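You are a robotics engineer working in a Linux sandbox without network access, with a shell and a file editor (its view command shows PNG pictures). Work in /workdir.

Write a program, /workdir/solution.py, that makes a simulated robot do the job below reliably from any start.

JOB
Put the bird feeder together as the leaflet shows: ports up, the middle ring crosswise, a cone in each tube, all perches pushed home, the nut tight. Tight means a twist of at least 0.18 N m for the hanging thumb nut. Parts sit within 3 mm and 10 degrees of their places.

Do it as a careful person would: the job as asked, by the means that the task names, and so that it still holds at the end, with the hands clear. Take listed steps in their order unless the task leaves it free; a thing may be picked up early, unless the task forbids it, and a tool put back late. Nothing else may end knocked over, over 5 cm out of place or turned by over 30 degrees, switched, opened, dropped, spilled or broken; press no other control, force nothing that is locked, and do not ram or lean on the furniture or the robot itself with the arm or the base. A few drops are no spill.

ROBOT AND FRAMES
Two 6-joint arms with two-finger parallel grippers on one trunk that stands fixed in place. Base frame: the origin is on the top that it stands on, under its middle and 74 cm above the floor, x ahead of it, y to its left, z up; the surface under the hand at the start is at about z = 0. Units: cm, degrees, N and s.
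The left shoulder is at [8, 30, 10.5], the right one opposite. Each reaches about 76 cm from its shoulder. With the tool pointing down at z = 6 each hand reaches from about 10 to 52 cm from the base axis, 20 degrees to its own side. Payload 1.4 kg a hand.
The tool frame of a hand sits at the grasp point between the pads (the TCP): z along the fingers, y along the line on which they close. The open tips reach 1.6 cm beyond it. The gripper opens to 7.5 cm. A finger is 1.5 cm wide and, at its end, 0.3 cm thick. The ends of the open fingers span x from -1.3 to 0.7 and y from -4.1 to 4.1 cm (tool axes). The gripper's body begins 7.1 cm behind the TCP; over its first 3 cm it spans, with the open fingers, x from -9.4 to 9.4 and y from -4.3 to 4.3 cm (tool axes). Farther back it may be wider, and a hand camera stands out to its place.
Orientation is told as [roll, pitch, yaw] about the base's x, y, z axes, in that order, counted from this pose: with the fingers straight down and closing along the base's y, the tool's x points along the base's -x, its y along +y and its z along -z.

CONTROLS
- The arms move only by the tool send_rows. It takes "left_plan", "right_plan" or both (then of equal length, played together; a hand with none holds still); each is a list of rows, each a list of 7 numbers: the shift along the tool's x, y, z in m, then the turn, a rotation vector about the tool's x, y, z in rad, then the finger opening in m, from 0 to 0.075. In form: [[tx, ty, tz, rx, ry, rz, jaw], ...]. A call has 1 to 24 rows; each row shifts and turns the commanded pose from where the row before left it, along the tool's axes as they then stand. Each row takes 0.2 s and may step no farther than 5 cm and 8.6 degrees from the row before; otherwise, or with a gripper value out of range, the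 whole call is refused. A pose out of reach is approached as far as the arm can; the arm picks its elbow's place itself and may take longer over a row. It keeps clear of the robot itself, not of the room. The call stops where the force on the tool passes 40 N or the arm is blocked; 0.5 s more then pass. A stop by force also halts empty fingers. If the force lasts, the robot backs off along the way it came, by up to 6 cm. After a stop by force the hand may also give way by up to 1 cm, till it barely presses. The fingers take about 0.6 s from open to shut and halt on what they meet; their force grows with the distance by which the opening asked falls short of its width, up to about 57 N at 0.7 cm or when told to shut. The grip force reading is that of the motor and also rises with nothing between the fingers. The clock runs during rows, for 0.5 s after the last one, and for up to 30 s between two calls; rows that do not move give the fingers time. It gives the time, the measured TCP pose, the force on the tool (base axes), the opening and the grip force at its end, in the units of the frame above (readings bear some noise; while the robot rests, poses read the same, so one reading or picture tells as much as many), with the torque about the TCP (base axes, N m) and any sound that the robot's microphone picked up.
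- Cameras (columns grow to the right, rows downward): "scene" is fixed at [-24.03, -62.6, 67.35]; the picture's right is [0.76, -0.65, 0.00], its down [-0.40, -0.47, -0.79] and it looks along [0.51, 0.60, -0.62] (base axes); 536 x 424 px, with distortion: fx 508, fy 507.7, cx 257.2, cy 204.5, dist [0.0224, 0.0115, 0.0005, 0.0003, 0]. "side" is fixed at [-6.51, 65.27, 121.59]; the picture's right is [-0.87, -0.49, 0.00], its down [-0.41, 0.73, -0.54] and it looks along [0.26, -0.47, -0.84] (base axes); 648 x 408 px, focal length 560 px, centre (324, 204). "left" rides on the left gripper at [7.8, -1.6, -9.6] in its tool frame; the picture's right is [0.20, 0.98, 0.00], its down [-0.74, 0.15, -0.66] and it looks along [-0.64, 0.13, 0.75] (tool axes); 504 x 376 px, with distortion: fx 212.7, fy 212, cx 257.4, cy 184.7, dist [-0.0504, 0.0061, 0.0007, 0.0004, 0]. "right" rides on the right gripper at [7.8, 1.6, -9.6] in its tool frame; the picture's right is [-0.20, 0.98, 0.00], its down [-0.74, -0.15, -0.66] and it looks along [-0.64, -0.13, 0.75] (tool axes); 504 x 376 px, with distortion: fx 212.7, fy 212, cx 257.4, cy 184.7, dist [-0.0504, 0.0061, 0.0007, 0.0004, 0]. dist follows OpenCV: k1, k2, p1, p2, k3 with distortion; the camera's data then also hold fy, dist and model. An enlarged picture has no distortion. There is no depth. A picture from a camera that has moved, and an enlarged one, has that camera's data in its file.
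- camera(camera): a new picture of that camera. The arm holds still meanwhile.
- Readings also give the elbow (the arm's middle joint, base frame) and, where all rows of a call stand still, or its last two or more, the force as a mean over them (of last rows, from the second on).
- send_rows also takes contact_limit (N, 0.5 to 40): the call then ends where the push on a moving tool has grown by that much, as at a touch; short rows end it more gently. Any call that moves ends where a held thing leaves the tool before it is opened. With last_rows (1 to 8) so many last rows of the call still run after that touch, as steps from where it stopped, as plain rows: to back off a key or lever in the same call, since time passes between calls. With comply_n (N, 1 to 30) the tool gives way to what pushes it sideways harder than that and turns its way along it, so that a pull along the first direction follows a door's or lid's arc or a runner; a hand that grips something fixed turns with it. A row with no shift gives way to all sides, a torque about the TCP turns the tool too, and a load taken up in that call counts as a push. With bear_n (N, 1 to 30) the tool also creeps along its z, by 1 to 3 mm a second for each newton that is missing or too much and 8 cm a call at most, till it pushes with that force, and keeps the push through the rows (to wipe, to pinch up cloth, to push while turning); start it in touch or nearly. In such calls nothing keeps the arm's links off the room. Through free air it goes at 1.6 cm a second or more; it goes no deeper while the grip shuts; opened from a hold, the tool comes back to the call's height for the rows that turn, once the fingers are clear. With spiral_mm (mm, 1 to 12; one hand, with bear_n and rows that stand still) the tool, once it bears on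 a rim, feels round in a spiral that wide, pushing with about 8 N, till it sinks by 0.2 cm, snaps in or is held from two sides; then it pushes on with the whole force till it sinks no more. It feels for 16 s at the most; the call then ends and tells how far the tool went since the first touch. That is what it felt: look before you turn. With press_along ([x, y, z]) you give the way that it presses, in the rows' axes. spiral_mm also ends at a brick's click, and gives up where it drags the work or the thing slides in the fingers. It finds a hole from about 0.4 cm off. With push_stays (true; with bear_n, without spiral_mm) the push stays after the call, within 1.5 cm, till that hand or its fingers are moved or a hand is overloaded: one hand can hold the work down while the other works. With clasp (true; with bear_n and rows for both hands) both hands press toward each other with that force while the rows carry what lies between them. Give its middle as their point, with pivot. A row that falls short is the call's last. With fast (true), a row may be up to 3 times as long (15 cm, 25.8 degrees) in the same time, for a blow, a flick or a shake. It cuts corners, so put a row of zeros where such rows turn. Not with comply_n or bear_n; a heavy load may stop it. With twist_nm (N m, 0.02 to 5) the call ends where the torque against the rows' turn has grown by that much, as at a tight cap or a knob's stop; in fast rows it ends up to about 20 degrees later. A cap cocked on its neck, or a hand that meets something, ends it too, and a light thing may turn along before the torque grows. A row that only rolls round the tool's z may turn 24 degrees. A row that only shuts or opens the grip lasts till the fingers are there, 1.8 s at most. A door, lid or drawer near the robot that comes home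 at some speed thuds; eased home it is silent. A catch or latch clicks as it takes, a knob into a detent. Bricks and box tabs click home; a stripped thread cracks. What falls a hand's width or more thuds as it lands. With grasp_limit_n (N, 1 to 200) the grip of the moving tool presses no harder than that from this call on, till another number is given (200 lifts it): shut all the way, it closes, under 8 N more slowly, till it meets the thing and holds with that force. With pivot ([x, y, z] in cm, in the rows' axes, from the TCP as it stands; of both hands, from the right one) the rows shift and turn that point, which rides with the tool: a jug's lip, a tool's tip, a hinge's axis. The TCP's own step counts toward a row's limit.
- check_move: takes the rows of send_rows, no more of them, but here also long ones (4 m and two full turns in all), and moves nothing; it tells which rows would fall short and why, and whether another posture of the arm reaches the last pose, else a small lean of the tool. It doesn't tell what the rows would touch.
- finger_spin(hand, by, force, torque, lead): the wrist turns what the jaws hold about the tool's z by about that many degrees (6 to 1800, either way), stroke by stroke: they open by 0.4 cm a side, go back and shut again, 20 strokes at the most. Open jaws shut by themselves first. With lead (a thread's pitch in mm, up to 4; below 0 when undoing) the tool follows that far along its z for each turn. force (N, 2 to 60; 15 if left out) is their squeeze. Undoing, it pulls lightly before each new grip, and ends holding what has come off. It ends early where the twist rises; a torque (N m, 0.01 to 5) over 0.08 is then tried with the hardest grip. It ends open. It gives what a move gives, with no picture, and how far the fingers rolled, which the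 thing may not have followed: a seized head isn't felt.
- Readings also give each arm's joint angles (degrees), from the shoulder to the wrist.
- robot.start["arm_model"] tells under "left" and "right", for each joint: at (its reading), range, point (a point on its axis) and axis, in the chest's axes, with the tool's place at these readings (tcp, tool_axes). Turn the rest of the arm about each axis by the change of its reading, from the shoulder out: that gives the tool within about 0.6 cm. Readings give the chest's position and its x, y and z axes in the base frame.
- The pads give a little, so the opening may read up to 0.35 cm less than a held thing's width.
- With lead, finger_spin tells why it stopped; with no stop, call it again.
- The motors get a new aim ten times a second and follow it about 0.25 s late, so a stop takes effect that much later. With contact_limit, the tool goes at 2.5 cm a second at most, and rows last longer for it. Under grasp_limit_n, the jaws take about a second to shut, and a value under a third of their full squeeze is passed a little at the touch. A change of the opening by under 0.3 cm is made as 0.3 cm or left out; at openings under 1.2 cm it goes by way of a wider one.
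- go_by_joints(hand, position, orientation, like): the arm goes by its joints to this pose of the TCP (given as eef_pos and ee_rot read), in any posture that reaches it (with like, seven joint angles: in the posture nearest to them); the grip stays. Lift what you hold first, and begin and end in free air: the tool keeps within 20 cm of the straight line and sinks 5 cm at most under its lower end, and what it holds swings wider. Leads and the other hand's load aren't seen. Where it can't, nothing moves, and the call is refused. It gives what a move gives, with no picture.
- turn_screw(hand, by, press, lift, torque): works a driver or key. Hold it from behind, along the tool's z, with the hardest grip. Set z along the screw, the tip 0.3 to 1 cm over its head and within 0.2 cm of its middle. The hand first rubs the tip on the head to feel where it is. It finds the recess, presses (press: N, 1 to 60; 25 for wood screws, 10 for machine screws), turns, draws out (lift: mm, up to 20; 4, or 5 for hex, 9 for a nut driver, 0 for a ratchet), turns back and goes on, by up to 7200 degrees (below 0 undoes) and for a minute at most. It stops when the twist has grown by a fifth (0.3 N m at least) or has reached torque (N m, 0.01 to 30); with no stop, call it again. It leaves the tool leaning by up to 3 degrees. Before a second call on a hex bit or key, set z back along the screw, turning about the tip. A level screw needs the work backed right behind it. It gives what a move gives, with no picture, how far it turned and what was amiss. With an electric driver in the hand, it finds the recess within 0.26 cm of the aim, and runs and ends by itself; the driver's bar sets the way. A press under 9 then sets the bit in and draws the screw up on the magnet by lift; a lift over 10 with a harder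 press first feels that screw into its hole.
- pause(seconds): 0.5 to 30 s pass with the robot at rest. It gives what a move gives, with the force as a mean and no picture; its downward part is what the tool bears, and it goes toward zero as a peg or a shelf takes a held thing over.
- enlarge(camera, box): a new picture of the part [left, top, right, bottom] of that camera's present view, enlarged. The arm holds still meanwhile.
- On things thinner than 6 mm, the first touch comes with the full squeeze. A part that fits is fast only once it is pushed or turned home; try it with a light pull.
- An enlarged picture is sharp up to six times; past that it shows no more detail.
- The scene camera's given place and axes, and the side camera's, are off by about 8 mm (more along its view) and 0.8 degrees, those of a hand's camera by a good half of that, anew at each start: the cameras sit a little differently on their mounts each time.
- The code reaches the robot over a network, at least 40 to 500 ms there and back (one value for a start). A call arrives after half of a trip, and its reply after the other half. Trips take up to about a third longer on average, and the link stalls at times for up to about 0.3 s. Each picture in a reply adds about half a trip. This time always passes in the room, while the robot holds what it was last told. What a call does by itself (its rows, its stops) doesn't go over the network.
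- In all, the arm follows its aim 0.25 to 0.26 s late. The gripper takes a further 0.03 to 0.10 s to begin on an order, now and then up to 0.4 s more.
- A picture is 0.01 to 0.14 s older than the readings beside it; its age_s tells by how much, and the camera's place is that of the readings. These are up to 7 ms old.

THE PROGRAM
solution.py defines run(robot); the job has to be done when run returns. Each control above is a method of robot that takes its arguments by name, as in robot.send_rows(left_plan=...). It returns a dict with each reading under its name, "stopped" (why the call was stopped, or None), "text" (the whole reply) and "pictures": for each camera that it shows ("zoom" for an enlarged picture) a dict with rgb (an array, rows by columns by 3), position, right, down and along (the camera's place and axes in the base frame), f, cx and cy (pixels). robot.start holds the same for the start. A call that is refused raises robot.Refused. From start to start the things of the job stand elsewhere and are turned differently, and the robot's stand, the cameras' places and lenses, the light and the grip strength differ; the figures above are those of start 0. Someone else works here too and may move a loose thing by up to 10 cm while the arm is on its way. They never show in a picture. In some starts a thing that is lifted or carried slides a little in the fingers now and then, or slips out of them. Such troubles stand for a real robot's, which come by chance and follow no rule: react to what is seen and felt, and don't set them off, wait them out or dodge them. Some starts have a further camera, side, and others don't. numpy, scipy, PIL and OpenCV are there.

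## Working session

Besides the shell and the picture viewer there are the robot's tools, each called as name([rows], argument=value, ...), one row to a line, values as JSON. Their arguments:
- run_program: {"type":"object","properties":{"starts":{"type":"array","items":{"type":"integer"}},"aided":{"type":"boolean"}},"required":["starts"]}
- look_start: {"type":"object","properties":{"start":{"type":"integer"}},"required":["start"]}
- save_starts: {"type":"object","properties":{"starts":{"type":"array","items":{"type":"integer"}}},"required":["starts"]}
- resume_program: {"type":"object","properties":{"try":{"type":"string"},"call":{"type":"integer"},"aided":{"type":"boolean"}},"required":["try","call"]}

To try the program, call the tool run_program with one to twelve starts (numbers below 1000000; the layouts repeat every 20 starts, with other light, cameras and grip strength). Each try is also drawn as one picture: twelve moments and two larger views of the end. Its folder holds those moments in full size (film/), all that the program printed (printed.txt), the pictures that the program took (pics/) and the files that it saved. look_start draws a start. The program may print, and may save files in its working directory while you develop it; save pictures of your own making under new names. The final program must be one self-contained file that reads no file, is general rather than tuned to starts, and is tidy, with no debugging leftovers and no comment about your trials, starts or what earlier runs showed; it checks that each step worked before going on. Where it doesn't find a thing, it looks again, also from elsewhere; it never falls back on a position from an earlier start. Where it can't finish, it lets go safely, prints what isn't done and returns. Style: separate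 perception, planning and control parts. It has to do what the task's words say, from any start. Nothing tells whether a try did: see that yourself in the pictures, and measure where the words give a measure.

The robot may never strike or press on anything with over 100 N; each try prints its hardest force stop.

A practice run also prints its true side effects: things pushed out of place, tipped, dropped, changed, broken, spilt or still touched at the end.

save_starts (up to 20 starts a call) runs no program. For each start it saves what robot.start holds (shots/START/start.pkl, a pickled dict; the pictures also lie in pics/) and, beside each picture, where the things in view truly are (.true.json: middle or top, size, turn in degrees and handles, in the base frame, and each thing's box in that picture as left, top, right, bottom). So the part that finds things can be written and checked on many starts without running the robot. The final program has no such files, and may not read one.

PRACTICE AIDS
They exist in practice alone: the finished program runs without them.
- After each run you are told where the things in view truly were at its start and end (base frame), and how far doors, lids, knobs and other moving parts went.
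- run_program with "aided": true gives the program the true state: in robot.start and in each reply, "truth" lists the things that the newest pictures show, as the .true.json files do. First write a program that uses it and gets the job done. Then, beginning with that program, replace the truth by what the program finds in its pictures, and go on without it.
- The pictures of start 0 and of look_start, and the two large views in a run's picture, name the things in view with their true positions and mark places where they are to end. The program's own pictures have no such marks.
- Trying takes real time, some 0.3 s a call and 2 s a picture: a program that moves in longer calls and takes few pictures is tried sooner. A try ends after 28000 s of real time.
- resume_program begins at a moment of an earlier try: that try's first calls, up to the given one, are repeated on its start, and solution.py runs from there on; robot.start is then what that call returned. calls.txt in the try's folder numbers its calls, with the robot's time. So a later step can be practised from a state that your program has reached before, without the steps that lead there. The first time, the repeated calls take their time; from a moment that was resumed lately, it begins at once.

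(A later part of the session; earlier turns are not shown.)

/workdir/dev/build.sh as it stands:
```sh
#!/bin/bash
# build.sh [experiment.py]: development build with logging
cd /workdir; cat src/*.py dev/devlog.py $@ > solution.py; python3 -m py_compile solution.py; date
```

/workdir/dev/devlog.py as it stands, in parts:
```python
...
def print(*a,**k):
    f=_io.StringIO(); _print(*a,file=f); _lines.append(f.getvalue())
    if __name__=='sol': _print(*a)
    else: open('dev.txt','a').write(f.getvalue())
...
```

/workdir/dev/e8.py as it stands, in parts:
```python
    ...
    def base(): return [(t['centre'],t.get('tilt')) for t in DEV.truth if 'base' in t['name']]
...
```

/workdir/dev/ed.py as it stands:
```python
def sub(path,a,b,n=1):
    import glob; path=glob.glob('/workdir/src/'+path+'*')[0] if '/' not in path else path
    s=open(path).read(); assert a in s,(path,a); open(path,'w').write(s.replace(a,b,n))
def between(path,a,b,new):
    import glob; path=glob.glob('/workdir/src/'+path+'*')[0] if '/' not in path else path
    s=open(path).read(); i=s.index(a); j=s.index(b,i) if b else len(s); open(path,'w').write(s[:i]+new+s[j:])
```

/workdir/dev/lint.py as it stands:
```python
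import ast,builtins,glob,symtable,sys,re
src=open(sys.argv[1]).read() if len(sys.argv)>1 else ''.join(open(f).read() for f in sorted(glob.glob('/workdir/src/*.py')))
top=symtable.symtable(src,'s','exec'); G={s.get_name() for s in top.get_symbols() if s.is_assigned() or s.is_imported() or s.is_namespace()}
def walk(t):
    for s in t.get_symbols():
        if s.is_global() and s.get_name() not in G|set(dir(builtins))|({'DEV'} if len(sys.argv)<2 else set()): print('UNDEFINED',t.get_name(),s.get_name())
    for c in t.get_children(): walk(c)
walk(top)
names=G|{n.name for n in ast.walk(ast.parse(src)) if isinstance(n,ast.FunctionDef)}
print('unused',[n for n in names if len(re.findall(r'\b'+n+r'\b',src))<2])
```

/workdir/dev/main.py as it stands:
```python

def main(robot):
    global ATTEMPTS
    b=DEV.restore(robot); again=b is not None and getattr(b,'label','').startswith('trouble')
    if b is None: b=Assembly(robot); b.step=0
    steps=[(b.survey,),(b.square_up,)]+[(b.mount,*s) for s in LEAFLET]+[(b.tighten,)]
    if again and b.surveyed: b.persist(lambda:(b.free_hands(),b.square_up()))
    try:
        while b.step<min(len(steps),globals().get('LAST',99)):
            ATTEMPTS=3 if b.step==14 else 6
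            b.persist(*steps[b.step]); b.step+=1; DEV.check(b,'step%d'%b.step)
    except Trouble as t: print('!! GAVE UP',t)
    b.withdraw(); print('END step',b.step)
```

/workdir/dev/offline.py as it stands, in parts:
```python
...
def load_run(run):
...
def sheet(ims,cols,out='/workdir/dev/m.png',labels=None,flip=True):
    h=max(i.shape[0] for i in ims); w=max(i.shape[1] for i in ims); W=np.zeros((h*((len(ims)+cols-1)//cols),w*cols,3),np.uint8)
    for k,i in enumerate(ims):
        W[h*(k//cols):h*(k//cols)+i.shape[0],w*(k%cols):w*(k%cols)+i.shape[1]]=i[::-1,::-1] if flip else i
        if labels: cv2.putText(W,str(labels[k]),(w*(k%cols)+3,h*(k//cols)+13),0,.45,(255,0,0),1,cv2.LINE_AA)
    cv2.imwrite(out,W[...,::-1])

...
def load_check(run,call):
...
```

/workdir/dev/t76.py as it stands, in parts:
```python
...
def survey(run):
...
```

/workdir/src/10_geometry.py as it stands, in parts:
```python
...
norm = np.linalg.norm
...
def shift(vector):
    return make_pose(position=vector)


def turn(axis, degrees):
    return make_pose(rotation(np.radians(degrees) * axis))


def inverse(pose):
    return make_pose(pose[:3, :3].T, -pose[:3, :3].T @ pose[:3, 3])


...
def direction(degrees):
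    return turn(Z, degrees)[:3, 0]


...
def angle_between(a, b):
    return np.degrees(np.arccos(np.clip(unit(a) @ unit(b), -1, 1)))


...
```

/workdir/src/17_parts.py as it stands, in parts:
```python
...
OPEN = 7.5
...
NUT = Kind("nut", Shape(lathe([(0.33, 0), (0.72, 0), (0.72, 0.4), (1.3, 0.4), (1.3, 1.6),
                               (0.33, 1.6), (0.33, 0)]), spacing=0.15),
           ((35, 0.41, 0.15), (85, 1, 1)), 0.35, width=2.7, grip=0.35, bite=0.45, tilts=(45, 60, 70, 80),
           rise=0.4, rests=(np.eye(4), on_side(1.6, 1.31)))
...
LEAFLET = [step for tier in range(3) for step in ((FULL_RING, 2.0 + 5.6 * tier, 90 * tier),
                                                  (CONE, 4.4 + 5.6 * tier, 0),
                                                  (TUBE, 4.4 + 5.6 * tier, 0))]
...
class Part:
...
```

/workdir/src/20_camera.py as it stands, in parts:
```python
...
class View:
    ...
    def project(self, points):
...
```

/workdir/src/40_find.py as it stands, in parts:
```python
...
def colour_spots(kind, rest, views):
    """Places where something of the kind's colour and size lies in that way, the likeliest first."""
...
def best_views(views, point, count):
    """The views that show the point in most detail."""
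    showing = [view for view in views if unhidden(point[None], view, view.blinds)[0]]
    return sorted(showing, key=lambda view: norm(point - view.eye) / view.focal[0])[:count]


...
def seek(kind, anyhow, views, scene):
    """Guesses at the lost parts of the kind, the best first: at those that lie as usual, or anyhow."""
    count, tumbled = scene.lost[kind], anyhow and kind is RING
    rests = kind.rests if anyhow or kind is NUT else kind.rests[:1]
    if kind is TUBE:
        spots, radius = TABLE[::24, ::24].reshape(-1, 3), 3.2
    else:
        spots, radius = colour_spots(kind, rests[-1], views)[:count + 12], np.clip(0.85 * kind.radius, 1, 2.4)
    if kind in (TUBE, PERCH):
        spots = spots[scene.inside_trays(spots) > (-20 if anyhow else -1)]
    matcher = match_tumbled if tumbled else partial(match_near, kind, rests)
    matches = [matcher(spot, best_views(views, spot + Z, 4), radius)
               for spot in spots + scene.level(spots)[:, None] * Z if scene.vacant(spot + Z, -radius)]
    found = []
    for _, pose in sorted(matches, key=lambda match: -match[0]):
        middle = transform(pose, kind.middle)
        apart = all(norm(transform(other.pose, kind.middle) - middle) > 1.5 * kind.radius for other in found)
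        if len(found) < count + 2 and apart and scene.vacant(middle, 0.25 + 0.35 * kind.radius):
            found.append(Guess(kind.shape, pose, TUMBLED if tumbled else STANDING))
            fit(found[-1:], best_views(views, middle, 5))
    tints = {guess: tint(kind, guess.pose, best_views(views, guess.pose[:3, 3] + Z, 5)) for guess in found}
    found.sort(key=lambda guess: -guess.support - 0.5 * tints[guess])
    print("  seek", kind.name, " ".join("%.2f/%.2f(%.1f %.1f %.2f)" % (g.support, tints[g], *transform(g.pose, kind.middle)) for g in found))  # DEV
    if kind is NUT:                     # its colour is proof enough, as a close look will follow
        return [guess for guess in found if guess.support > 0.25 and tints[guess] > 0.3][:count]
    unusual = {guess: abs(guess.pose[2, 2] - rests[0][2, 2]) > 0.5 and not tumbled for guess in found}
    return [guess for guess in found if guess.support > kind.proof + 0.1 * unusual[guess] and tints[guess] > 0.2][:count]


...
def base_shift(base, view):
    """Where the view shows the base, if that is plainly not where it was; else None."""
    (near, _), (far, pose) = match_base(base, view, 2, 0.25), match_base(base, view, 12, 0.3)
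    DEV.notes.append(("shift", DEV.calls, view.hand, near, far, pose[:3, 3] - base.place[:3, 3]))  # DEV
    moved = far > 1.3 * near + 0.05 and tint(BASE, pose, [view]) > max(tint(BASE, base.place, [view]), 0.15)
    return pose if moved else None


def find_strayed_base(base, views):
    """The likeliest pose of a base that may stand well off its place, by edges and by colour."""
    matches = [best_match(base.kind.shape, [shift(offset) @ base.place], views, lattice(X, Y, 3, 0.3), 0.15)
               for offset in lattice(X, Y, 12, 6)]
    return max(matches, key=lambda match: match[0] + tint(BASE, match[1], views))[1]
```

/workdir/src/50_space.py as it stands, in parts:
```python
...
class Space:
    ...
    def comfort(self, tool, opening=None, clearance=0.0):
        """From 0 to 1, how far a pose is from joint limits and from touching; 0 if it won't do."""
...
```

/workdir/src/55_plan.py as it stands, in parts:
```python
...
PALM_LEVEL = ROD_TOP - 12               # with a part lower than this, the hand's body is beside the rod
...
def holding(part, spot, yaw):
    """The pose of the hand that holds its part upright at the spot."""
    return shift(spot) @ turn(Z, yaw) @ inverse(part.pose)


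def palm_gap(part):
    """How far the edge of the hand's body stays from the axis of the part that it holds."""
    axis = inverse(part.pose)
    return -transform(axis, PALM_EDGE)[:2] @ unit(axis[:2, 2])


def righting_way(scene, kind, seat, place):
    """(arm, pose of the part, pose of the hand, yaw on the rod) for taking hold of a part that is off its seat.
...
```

```bash
cd /workdir/dev; python3 lint.py; cat > t131.py <<'EOF'
from offline import *
import sol
sol.print=lambda *a,**k:None
job=load_check('036_start134',532); sc=job.scene; L=load_run('036_start134')
sc.parts=[p for p in sc.parts if not p.carrier]
kind,h,a=LEAFLET[2]; seat=sc.base.place@shift(h*Z)
for az in (0,90,180,270):
    place=shift(seat[:3,3]+2.1*Z)@turn(direction(az),16)@shift(-1.9*Z); t=time.time()
    arm,pose,tool,yaw=righting_way(sc,kind,seat,place)
    print(place[:3,2],arm.name,'tilt %.0f'%angle_between(tool[:3,2],-Z),yaw,'palm %.2f'%palm_gap(Part(kind,inverse(tool)@pose)),'%.1fs'%(time.time()-t))
for c,calls in ((1316,(1314,)),(1316,(1288,)),(1372,(1358,1370))):
    job=load_check('036_start134',c); V=[v for v in L['views'] if v.call in calls]; t=time.time()
    print(job.scene.base.place[:3,3],find_strayed_base(job.scene.base,V)[:3,3],time.time()-t)
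job=load_check('036_start134',1097); print(job.scene.base.place[:3,3],base_shift(job.scene.base,[v for v in L['views'] if v.call==1269][0]))
EOF
python3 t131.py; cd ..; echo "LAST=2" > dev/last2.py; dev/build.sh dev/main.py dev/last2.py
```

```text
unused []
[ 0.   -0.28  0.96] left tilt 60 -54 palm 5.18 0.6s
[ 0.28 -0.    0.96] left tilt 60 -54 palm 4.43 0.6s
[0.   0.28 0.96] right tilt 60 48 palm 4.95 0.6s
[-0.28  0.    0.96] left tilt 60 -72 palm 1.18 0.6s
[ 35.47 -15.23   0.  ] [32.77 -5.33  0.  ] 0.22904133796691895
[ 35.47 -15.23   0.  ] [ 50.17 -27.53   0.  ] 0.23485493659973145
[ 35.47 -15.23   0.  ] [31.27 -5.33  0.  ] 0.507291316986084
[27.97 -3.23  0.  ] None
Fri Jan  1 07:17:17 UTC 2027
```

run_program(starts=[125], aided=true)

```text
start 125: the program ran to its end; ended at 247 s after 204 calls; force stops 0; side effects: none; picture: runs/037_start125/film.png
truly, at the start (base frame, cm): bird feeder base middle [26.0, -3.0, 12.4], turned -90.0 degrees; port ring middle [39.5, 34.7, 1.9], turned -90.0 degrees; yellow seed cone middle [39.5, 17.1, 1.7], turned -90.0 degrees; clear seed tube middle [39.5, 24.5, 2.3], turned -90.0 degrees; wooden perch middle [26.6, -27.3, 2.0], turned -90.0 degrees; wooden perch middle [26.6, -39.7, 2.0], turned -90.0 degrees; port ring middle [29.5, 34.7, 1.9], turned -90.0 degrees; yellow seed cone middle [29.5, 17.1, 1.7], turned -90.0 degrees; clear seed tube middle [29.5, 24.5, 2.3], turned -90.0 degrees; wooden perch middle [21.6, -27.3, 2.0], turned -90.0 degrees; wooden perch middle [21.6, -39.7, 2.0], turned -90.0 degrees; port ring middle [19.5, 34.7, 1.9], turned -90.0 degrees; yellow seed cone middle [19.5, 17.1, 1.7], turned -90.0 degrees; clear seed tube middle [19.5, 24.5, 2.3], turned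 -90.0 degrees; wooden perch middle [16.6, -27.3, 2.0], turned -90.0 degrees; wooden perch middle [16.6, -39.7, 2.0], turned -90.0 degrees
truly, at the end (base frame, cm): bird feeder base middle [26.0, -3.0, 12.4], turned -90.0 degrees; port ring middle [39.5, 34.7, 1.9], turned -90.0 degrees; yellow seed cone middle [39.5, 17.1, 1.7], turned -90.0 degrees; clear seed tube middle [39.5, 24.5, 2.3], turned -90.0 degrees; wooden perch middle [26.6, -27.3, 2.0], turned -90.0 degrees; wooden perch middle [26.6, -39.7, 2.0], turned -90.0 degrees; port ring middle [29.5, 34.7, 1.9], turned -90.0 degrees; yellow seed cone middle [29.5, 17.1, 1.7], turned -90.0 degrees; clear seed tube middle [29.5, 24.5, 2.3], turned -90.0 degrees; wooden perch middle [21.6, -27.3, 2.0], turned -90.0 degrees; wooden perch middle [21.6, -39.7, 2.0], turned -90.0 degrees; port ring middle [19.5, 34.7, 1.9], turned -90.0 degrees; yellow seed cone middle [19.5, 17.1, 1.7], turned -90.0 degrees; clear seed tube middle [19.5, 24.5, 2.3], turned -90.0 degrees; wooden perch middle [16.6, -27.3, 2.0], turned -90.0 degrees; wooden perch middle [16.6, -39.7, 2.0], turned -90.0 degrees
== call 183 step2 t=222 real 272
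 01] 0.61 [(-35, 0.46), (-3, 0.68), (-2, 0.67), (-2, 0.67), (-1, 0.67), (2, 0.63)]
== call 183 step2 t=222 real 272
END step 2
real 301 cpu 79 calls 204 pics 87
```

```bash
cd /workdir/dev; PYTHONPATH=.:$PYTHONPATH python3 - <<'EOF'
from ed import *
between('55','        lack = max(0, 0.7 - palm_gap(Part(kind, inverse(tool) @ pose)))','    return max(options, key=lambda option: option[0])[1:]','''        held = Part(kind, inverse(tool) @ pose)
        lack = max(0, 0.7 - palm_gap(held)) * (seat[2, 3] < PALM_LEVEL)
        ease *= min(spaces[arm].comfort(hand, OPEN, 0.6) for hand in (tool, holding(held, seat[:3, 3], yaw)))
        options.append((ease / (1 + 5 * lack + pitch / 30), arm, pose, tool, yaw))
''')
EOF
python3 t131.py | head -4; python3 lint.py; cd ..; cut -c1-150 runs/037_start125/dev.txt | grep -v "seek\|climb"; dev/build.sh dev/main.py; cp -r src dev/src_c12a
```

```text
[ 0.   -0.28  0.96] left tilt 60 -48 palm 4.95 1.3s
[ 0.28 -0.    0.96] left tilt 60 -54 palm 4.43 1.2s
[0.   0.28 0.96] right tilt 60 18 palm 3.48 1.2s
[-0.28  0.    0.96] left tilt 60 -72 palm 1.18 1.2s
unused []
dish 0.9019845
   align scene 0.42 [-1.5  -0.25  0.  ]
   align side 0.65 [1. 0. 0.]
cal 206 0.033 [0.05 0.02 0.02 0.01 0.04 0.04] 
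   [ 0.18  0.38 -0.35 -0.2  -0.24  1.52] [-0.02 -0.18  0.03] [-0.17  0.05 -0.  ] [-0.42  0.79 -0.1 ] 
   [ 0.15  0.02  0.11 -4.57 -0.43  1.63] [-0.5  -0.25  0.28] [0.51 0.1  0.03] [-2.24  0.11  0.2 ]
dish 0.91861737
  base [25.27 -2.59 -0.25] 0.55
leaflet 4092 3943 [49.59 -5.02  0.  ] [ 0.5  -0.    0.86] -15.775285957819515 17.127221048613354
   perch? 0.04 0.0
   perch? 0.04 0.34
   perch? 0.03 0.0
   perch? 0.02 0.31
   perch? 0.03 0.0
   perch? 0.0 0.38
level [-0.24  0.41] 0.06 [ 0.06 -0.2   0.02  0.07  0.06 -0.06 -0.09 -0.05  0.1  -0.01  0.05  0.09 -0.02 -0.02  0.02 -0.07 -0.05  0.09]
   lost ['nut']
   align scene 0.16 [-0.75 -0.25  0.  ]
   align side 0.65 [-0.75 -0.25  0.  ]
== call 154 step1 t=159 real 225
   stack [ 0.1  -0.03 -0.01  0.1  -0.13  0.01] 0.61
   yaw [25.32 -2.53 -0.01] 0.61 [(-35, 0.46), (-3, 0.68), (-2, 0.67), (-2, 0.67), (-1, 0.67), (2, 0.63)]
== call 183 step2 t=222 real 272
END step 2
real 301 cpu 79 calls 204 pics 87
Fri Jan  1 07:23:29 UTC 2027
```

```bash
cd /workdir/dev; grep "seek nut" ../runs/037_start125/dev.txt; cat > t132.py <<'EOF'
from t76 import *
job,V=survey('037_start125'); sc=job.scene; print(sc.trays[1][:,1], colour_spots(NUT,NUT.rests[1],V)[:13,:2].T)
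p=np.array([34.3,-48.6,1.3]); W=best_views(V,p,5); print([round(norm(v.eye-p)) for v in W])
ims=[]
for v in W:
    c=v.project(p); ims.append(cv2.resize(cv2.getRectSubPix(v.rgb,(60,60),tuple(map(float,c))),(240,240),interpolation=cv2.INTER_CUBIC))
sheet(ims,5)
EOF
python3 t132.py
```

```text
  seek nut 0.28/0.19(32.8 -47.6 1.27) 0.13/0.12(36.1 62.2 1.18) 0.16/0.00(35.2 71.7 1.31)
  seek nut 0.28/0.19(32.8 -47.6 1.27) 0.13/0.12(36.1 62.2 1.18) 0.16/0.00(35.2 71.7 1.31)
[-46.42 -46.42 -19.83 -19.83] [[ 18.75  38.75  28.75  34.    36.    35.  ]
 [ 17.5   17.75  17.5  -48.25  62.75  70.5 ]]
[26, 29, 29, 75, 75]
```

View /workdir/dev/m.png

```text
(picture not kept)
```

```bash
cd /workdir/dev; PYTHONPATH=.:$PYTHONPATH python3 - <<'EOF'
from ed import *
sub('40','''        spots, radius = colour_spots(kind, rests[-1], views)[:count + 12], np.clip(0.85 * kind.radius, 1, 2.4)
''','''        spots = colour_spots(kind, rests[-1], views)[:count + 12]
        radius = 0.5 if kind is NUT else np.clip(0.85 * kind.radius, 1, 2.4)
''')
EOF
cat > t133.py <<'EOF'
from t76 import *
for run in sorted(r.split('/')[-1] for p in sys.argv[1:] for r in glob.glob(f'/workdir/runs/{p}')):
    job,V=survey(run); sc=job.scene; sc.parts=[p for p in sc.parts if p.kind is not NUT]; print(run,end=''); seek(NUT,False,V,sc)
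EOF
(python3 t133.py '037*' '036*' | paste - - >/tmp/a.txt & python3 t133.py '029*' | paste - - > /tmp/b.txt; wait); cut -c1-110 /tmp/a.txt /tmp/b.txt
```

```text
036_start123	  seek nut 0.54/0.87(32.9 -49.5 1.27) 0.36/0.14(24.2 56.6 1.40)
036_start124	  seek nut 0.72/0.67(34.9 -41.4 1.14) 0.20/0.17(36.4 62.7 1.31) 0.13/0.00(35.8 70.1 1.47)
036_start125	  seek nut 0.47/0.54(36.1 -49.2 1.17) 0.20/0.13(36.9 62.5 1.23) 0.18/0.00(35.7 72.0 1.35)
036_start126	  seek nut 0.70/0.60(33.6 -41.6 1.10) 0.14/0.00(35.5 62.6 1.15) 0.06/0.10(34.9 69.8 1.23)
036_start127	  seek nut 0.59/0.71(44.4 -41.1 1.72)
036_start128	  seek nut 0.62/0.67(41.8 -45.4 1.72) 0.14/0.16(36.3 63.7 1.28) 0.18/0.00(35.1 71.7 1.26)
036_start129	  seek nut 0.68/0.63(38.3 -49.3 1.09) 0.23/0.06(26.7 50.9 1.29) 0.13/0.18(32.5 57.9 0.68)
036_start130	  seek nut 0.58/0.73(38.0 -52.2 1.24) 0.15/0.13(37.6 62.0 1.17) 0.10/0.19(36.4 70.3 1.33)
036_start131	  seek nut 0.62/0.57(41.4 -45.1 1.74) 0.22/0.18(37.5 52.9 1.18) 0.13/0.12(36.3 56.1 1.41)
036_start132	  seek nut 0.66/0.77(45.2 -55.4 1.34) 0.11/0.09(36.4 51.3 1.19) 0.08/0.13(37.4 55.2 1.31)
036_start133	  seek nut 0.63/0.57(36.6 -16.4 1.68)
036_start134	  seek nut 0.62/0.64(39.8 -42.3 1.78) 0.21/0.16(25.8 56.0 1.37)
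037_start125	  seek nut 0.46/0.54(34.2 -48.5 1.55) 0.17/0.10(35.7 63.1 1.23) 0.17/0.00(35.1 71.1 1.30)
029_start101	  seek nut 0.49/0.44(42.4 -49.5 1.32) 0.14/0.29(35.4 57.2 1.22) 0.06/0.22(36.5 59.9 1.34)
029_start102	  seek nut 0.54/0.83(35.1 -54.1 1.38) 0.23/0.35(24.6 54.1 1.29) 0.40/0.00(29.6 60.3 1.30)
029_start103	  seek nut 0.63/0.90(33.5 -49.1 1.32) 0.16/0.00(33.4 71.1 1.28) 0.08/0.00(35.4 64.0 1.21)
029_start105	  seek nut 0.42/0.81(37.2 -48.6 1.39) 0.11/0.00(35.5 63.2 1.24) 0.09/0.02(34.1 69.3 1.27)
029_start92	  seek nut 0.69/0.75(45.9 -54.8 1.35) 0.27/0.23(25.3 59.2 0.79) 0.28/0.18(34.9 51.6 1.35)
029_start93	  seek nut 0.61/0.59(36.9 -16.3 1.67)
029_start94	  seek nut 0.59/0.58(40.7 -41.6 1.73)
Traceback (most recent call last):
  File "/workdir/dev/t133.py", line 3, in <module>
    job,V=survey(run); sc=job.scene; sc.parts=[p for p in sc.parts if p.kind is not NUT]; print(run,end=''); seek(NUT,False,V,sc)
          ~~~~~~^^^^^
  File "/workdir/dev/t76.py", line 8, in survey
    L=pickle.load(open(f'/workdir/runs/{run}/log.pkl','rb'))
                  ~~~~^^^^^^^^^^^^^^^^^^^^^^^^^^^^^^^^^^^^^
FileNotFoundError: [Errno 2] No such file or directory: '/workdir/runs/029_start95/log.pkl'
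```

```bash
cd /workdir; python3 dev/lint.py; dev/build.sh dev/main.py; rm -rf dev/src_c12a; cp -r src dev/src_c12a; grep -c "^LAST" solution.py; df -h /workdir | tail -1
```

```text
unused []
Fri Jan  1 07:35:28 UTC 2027
0
/dev/vda        252G   29G   53G  36% /
```

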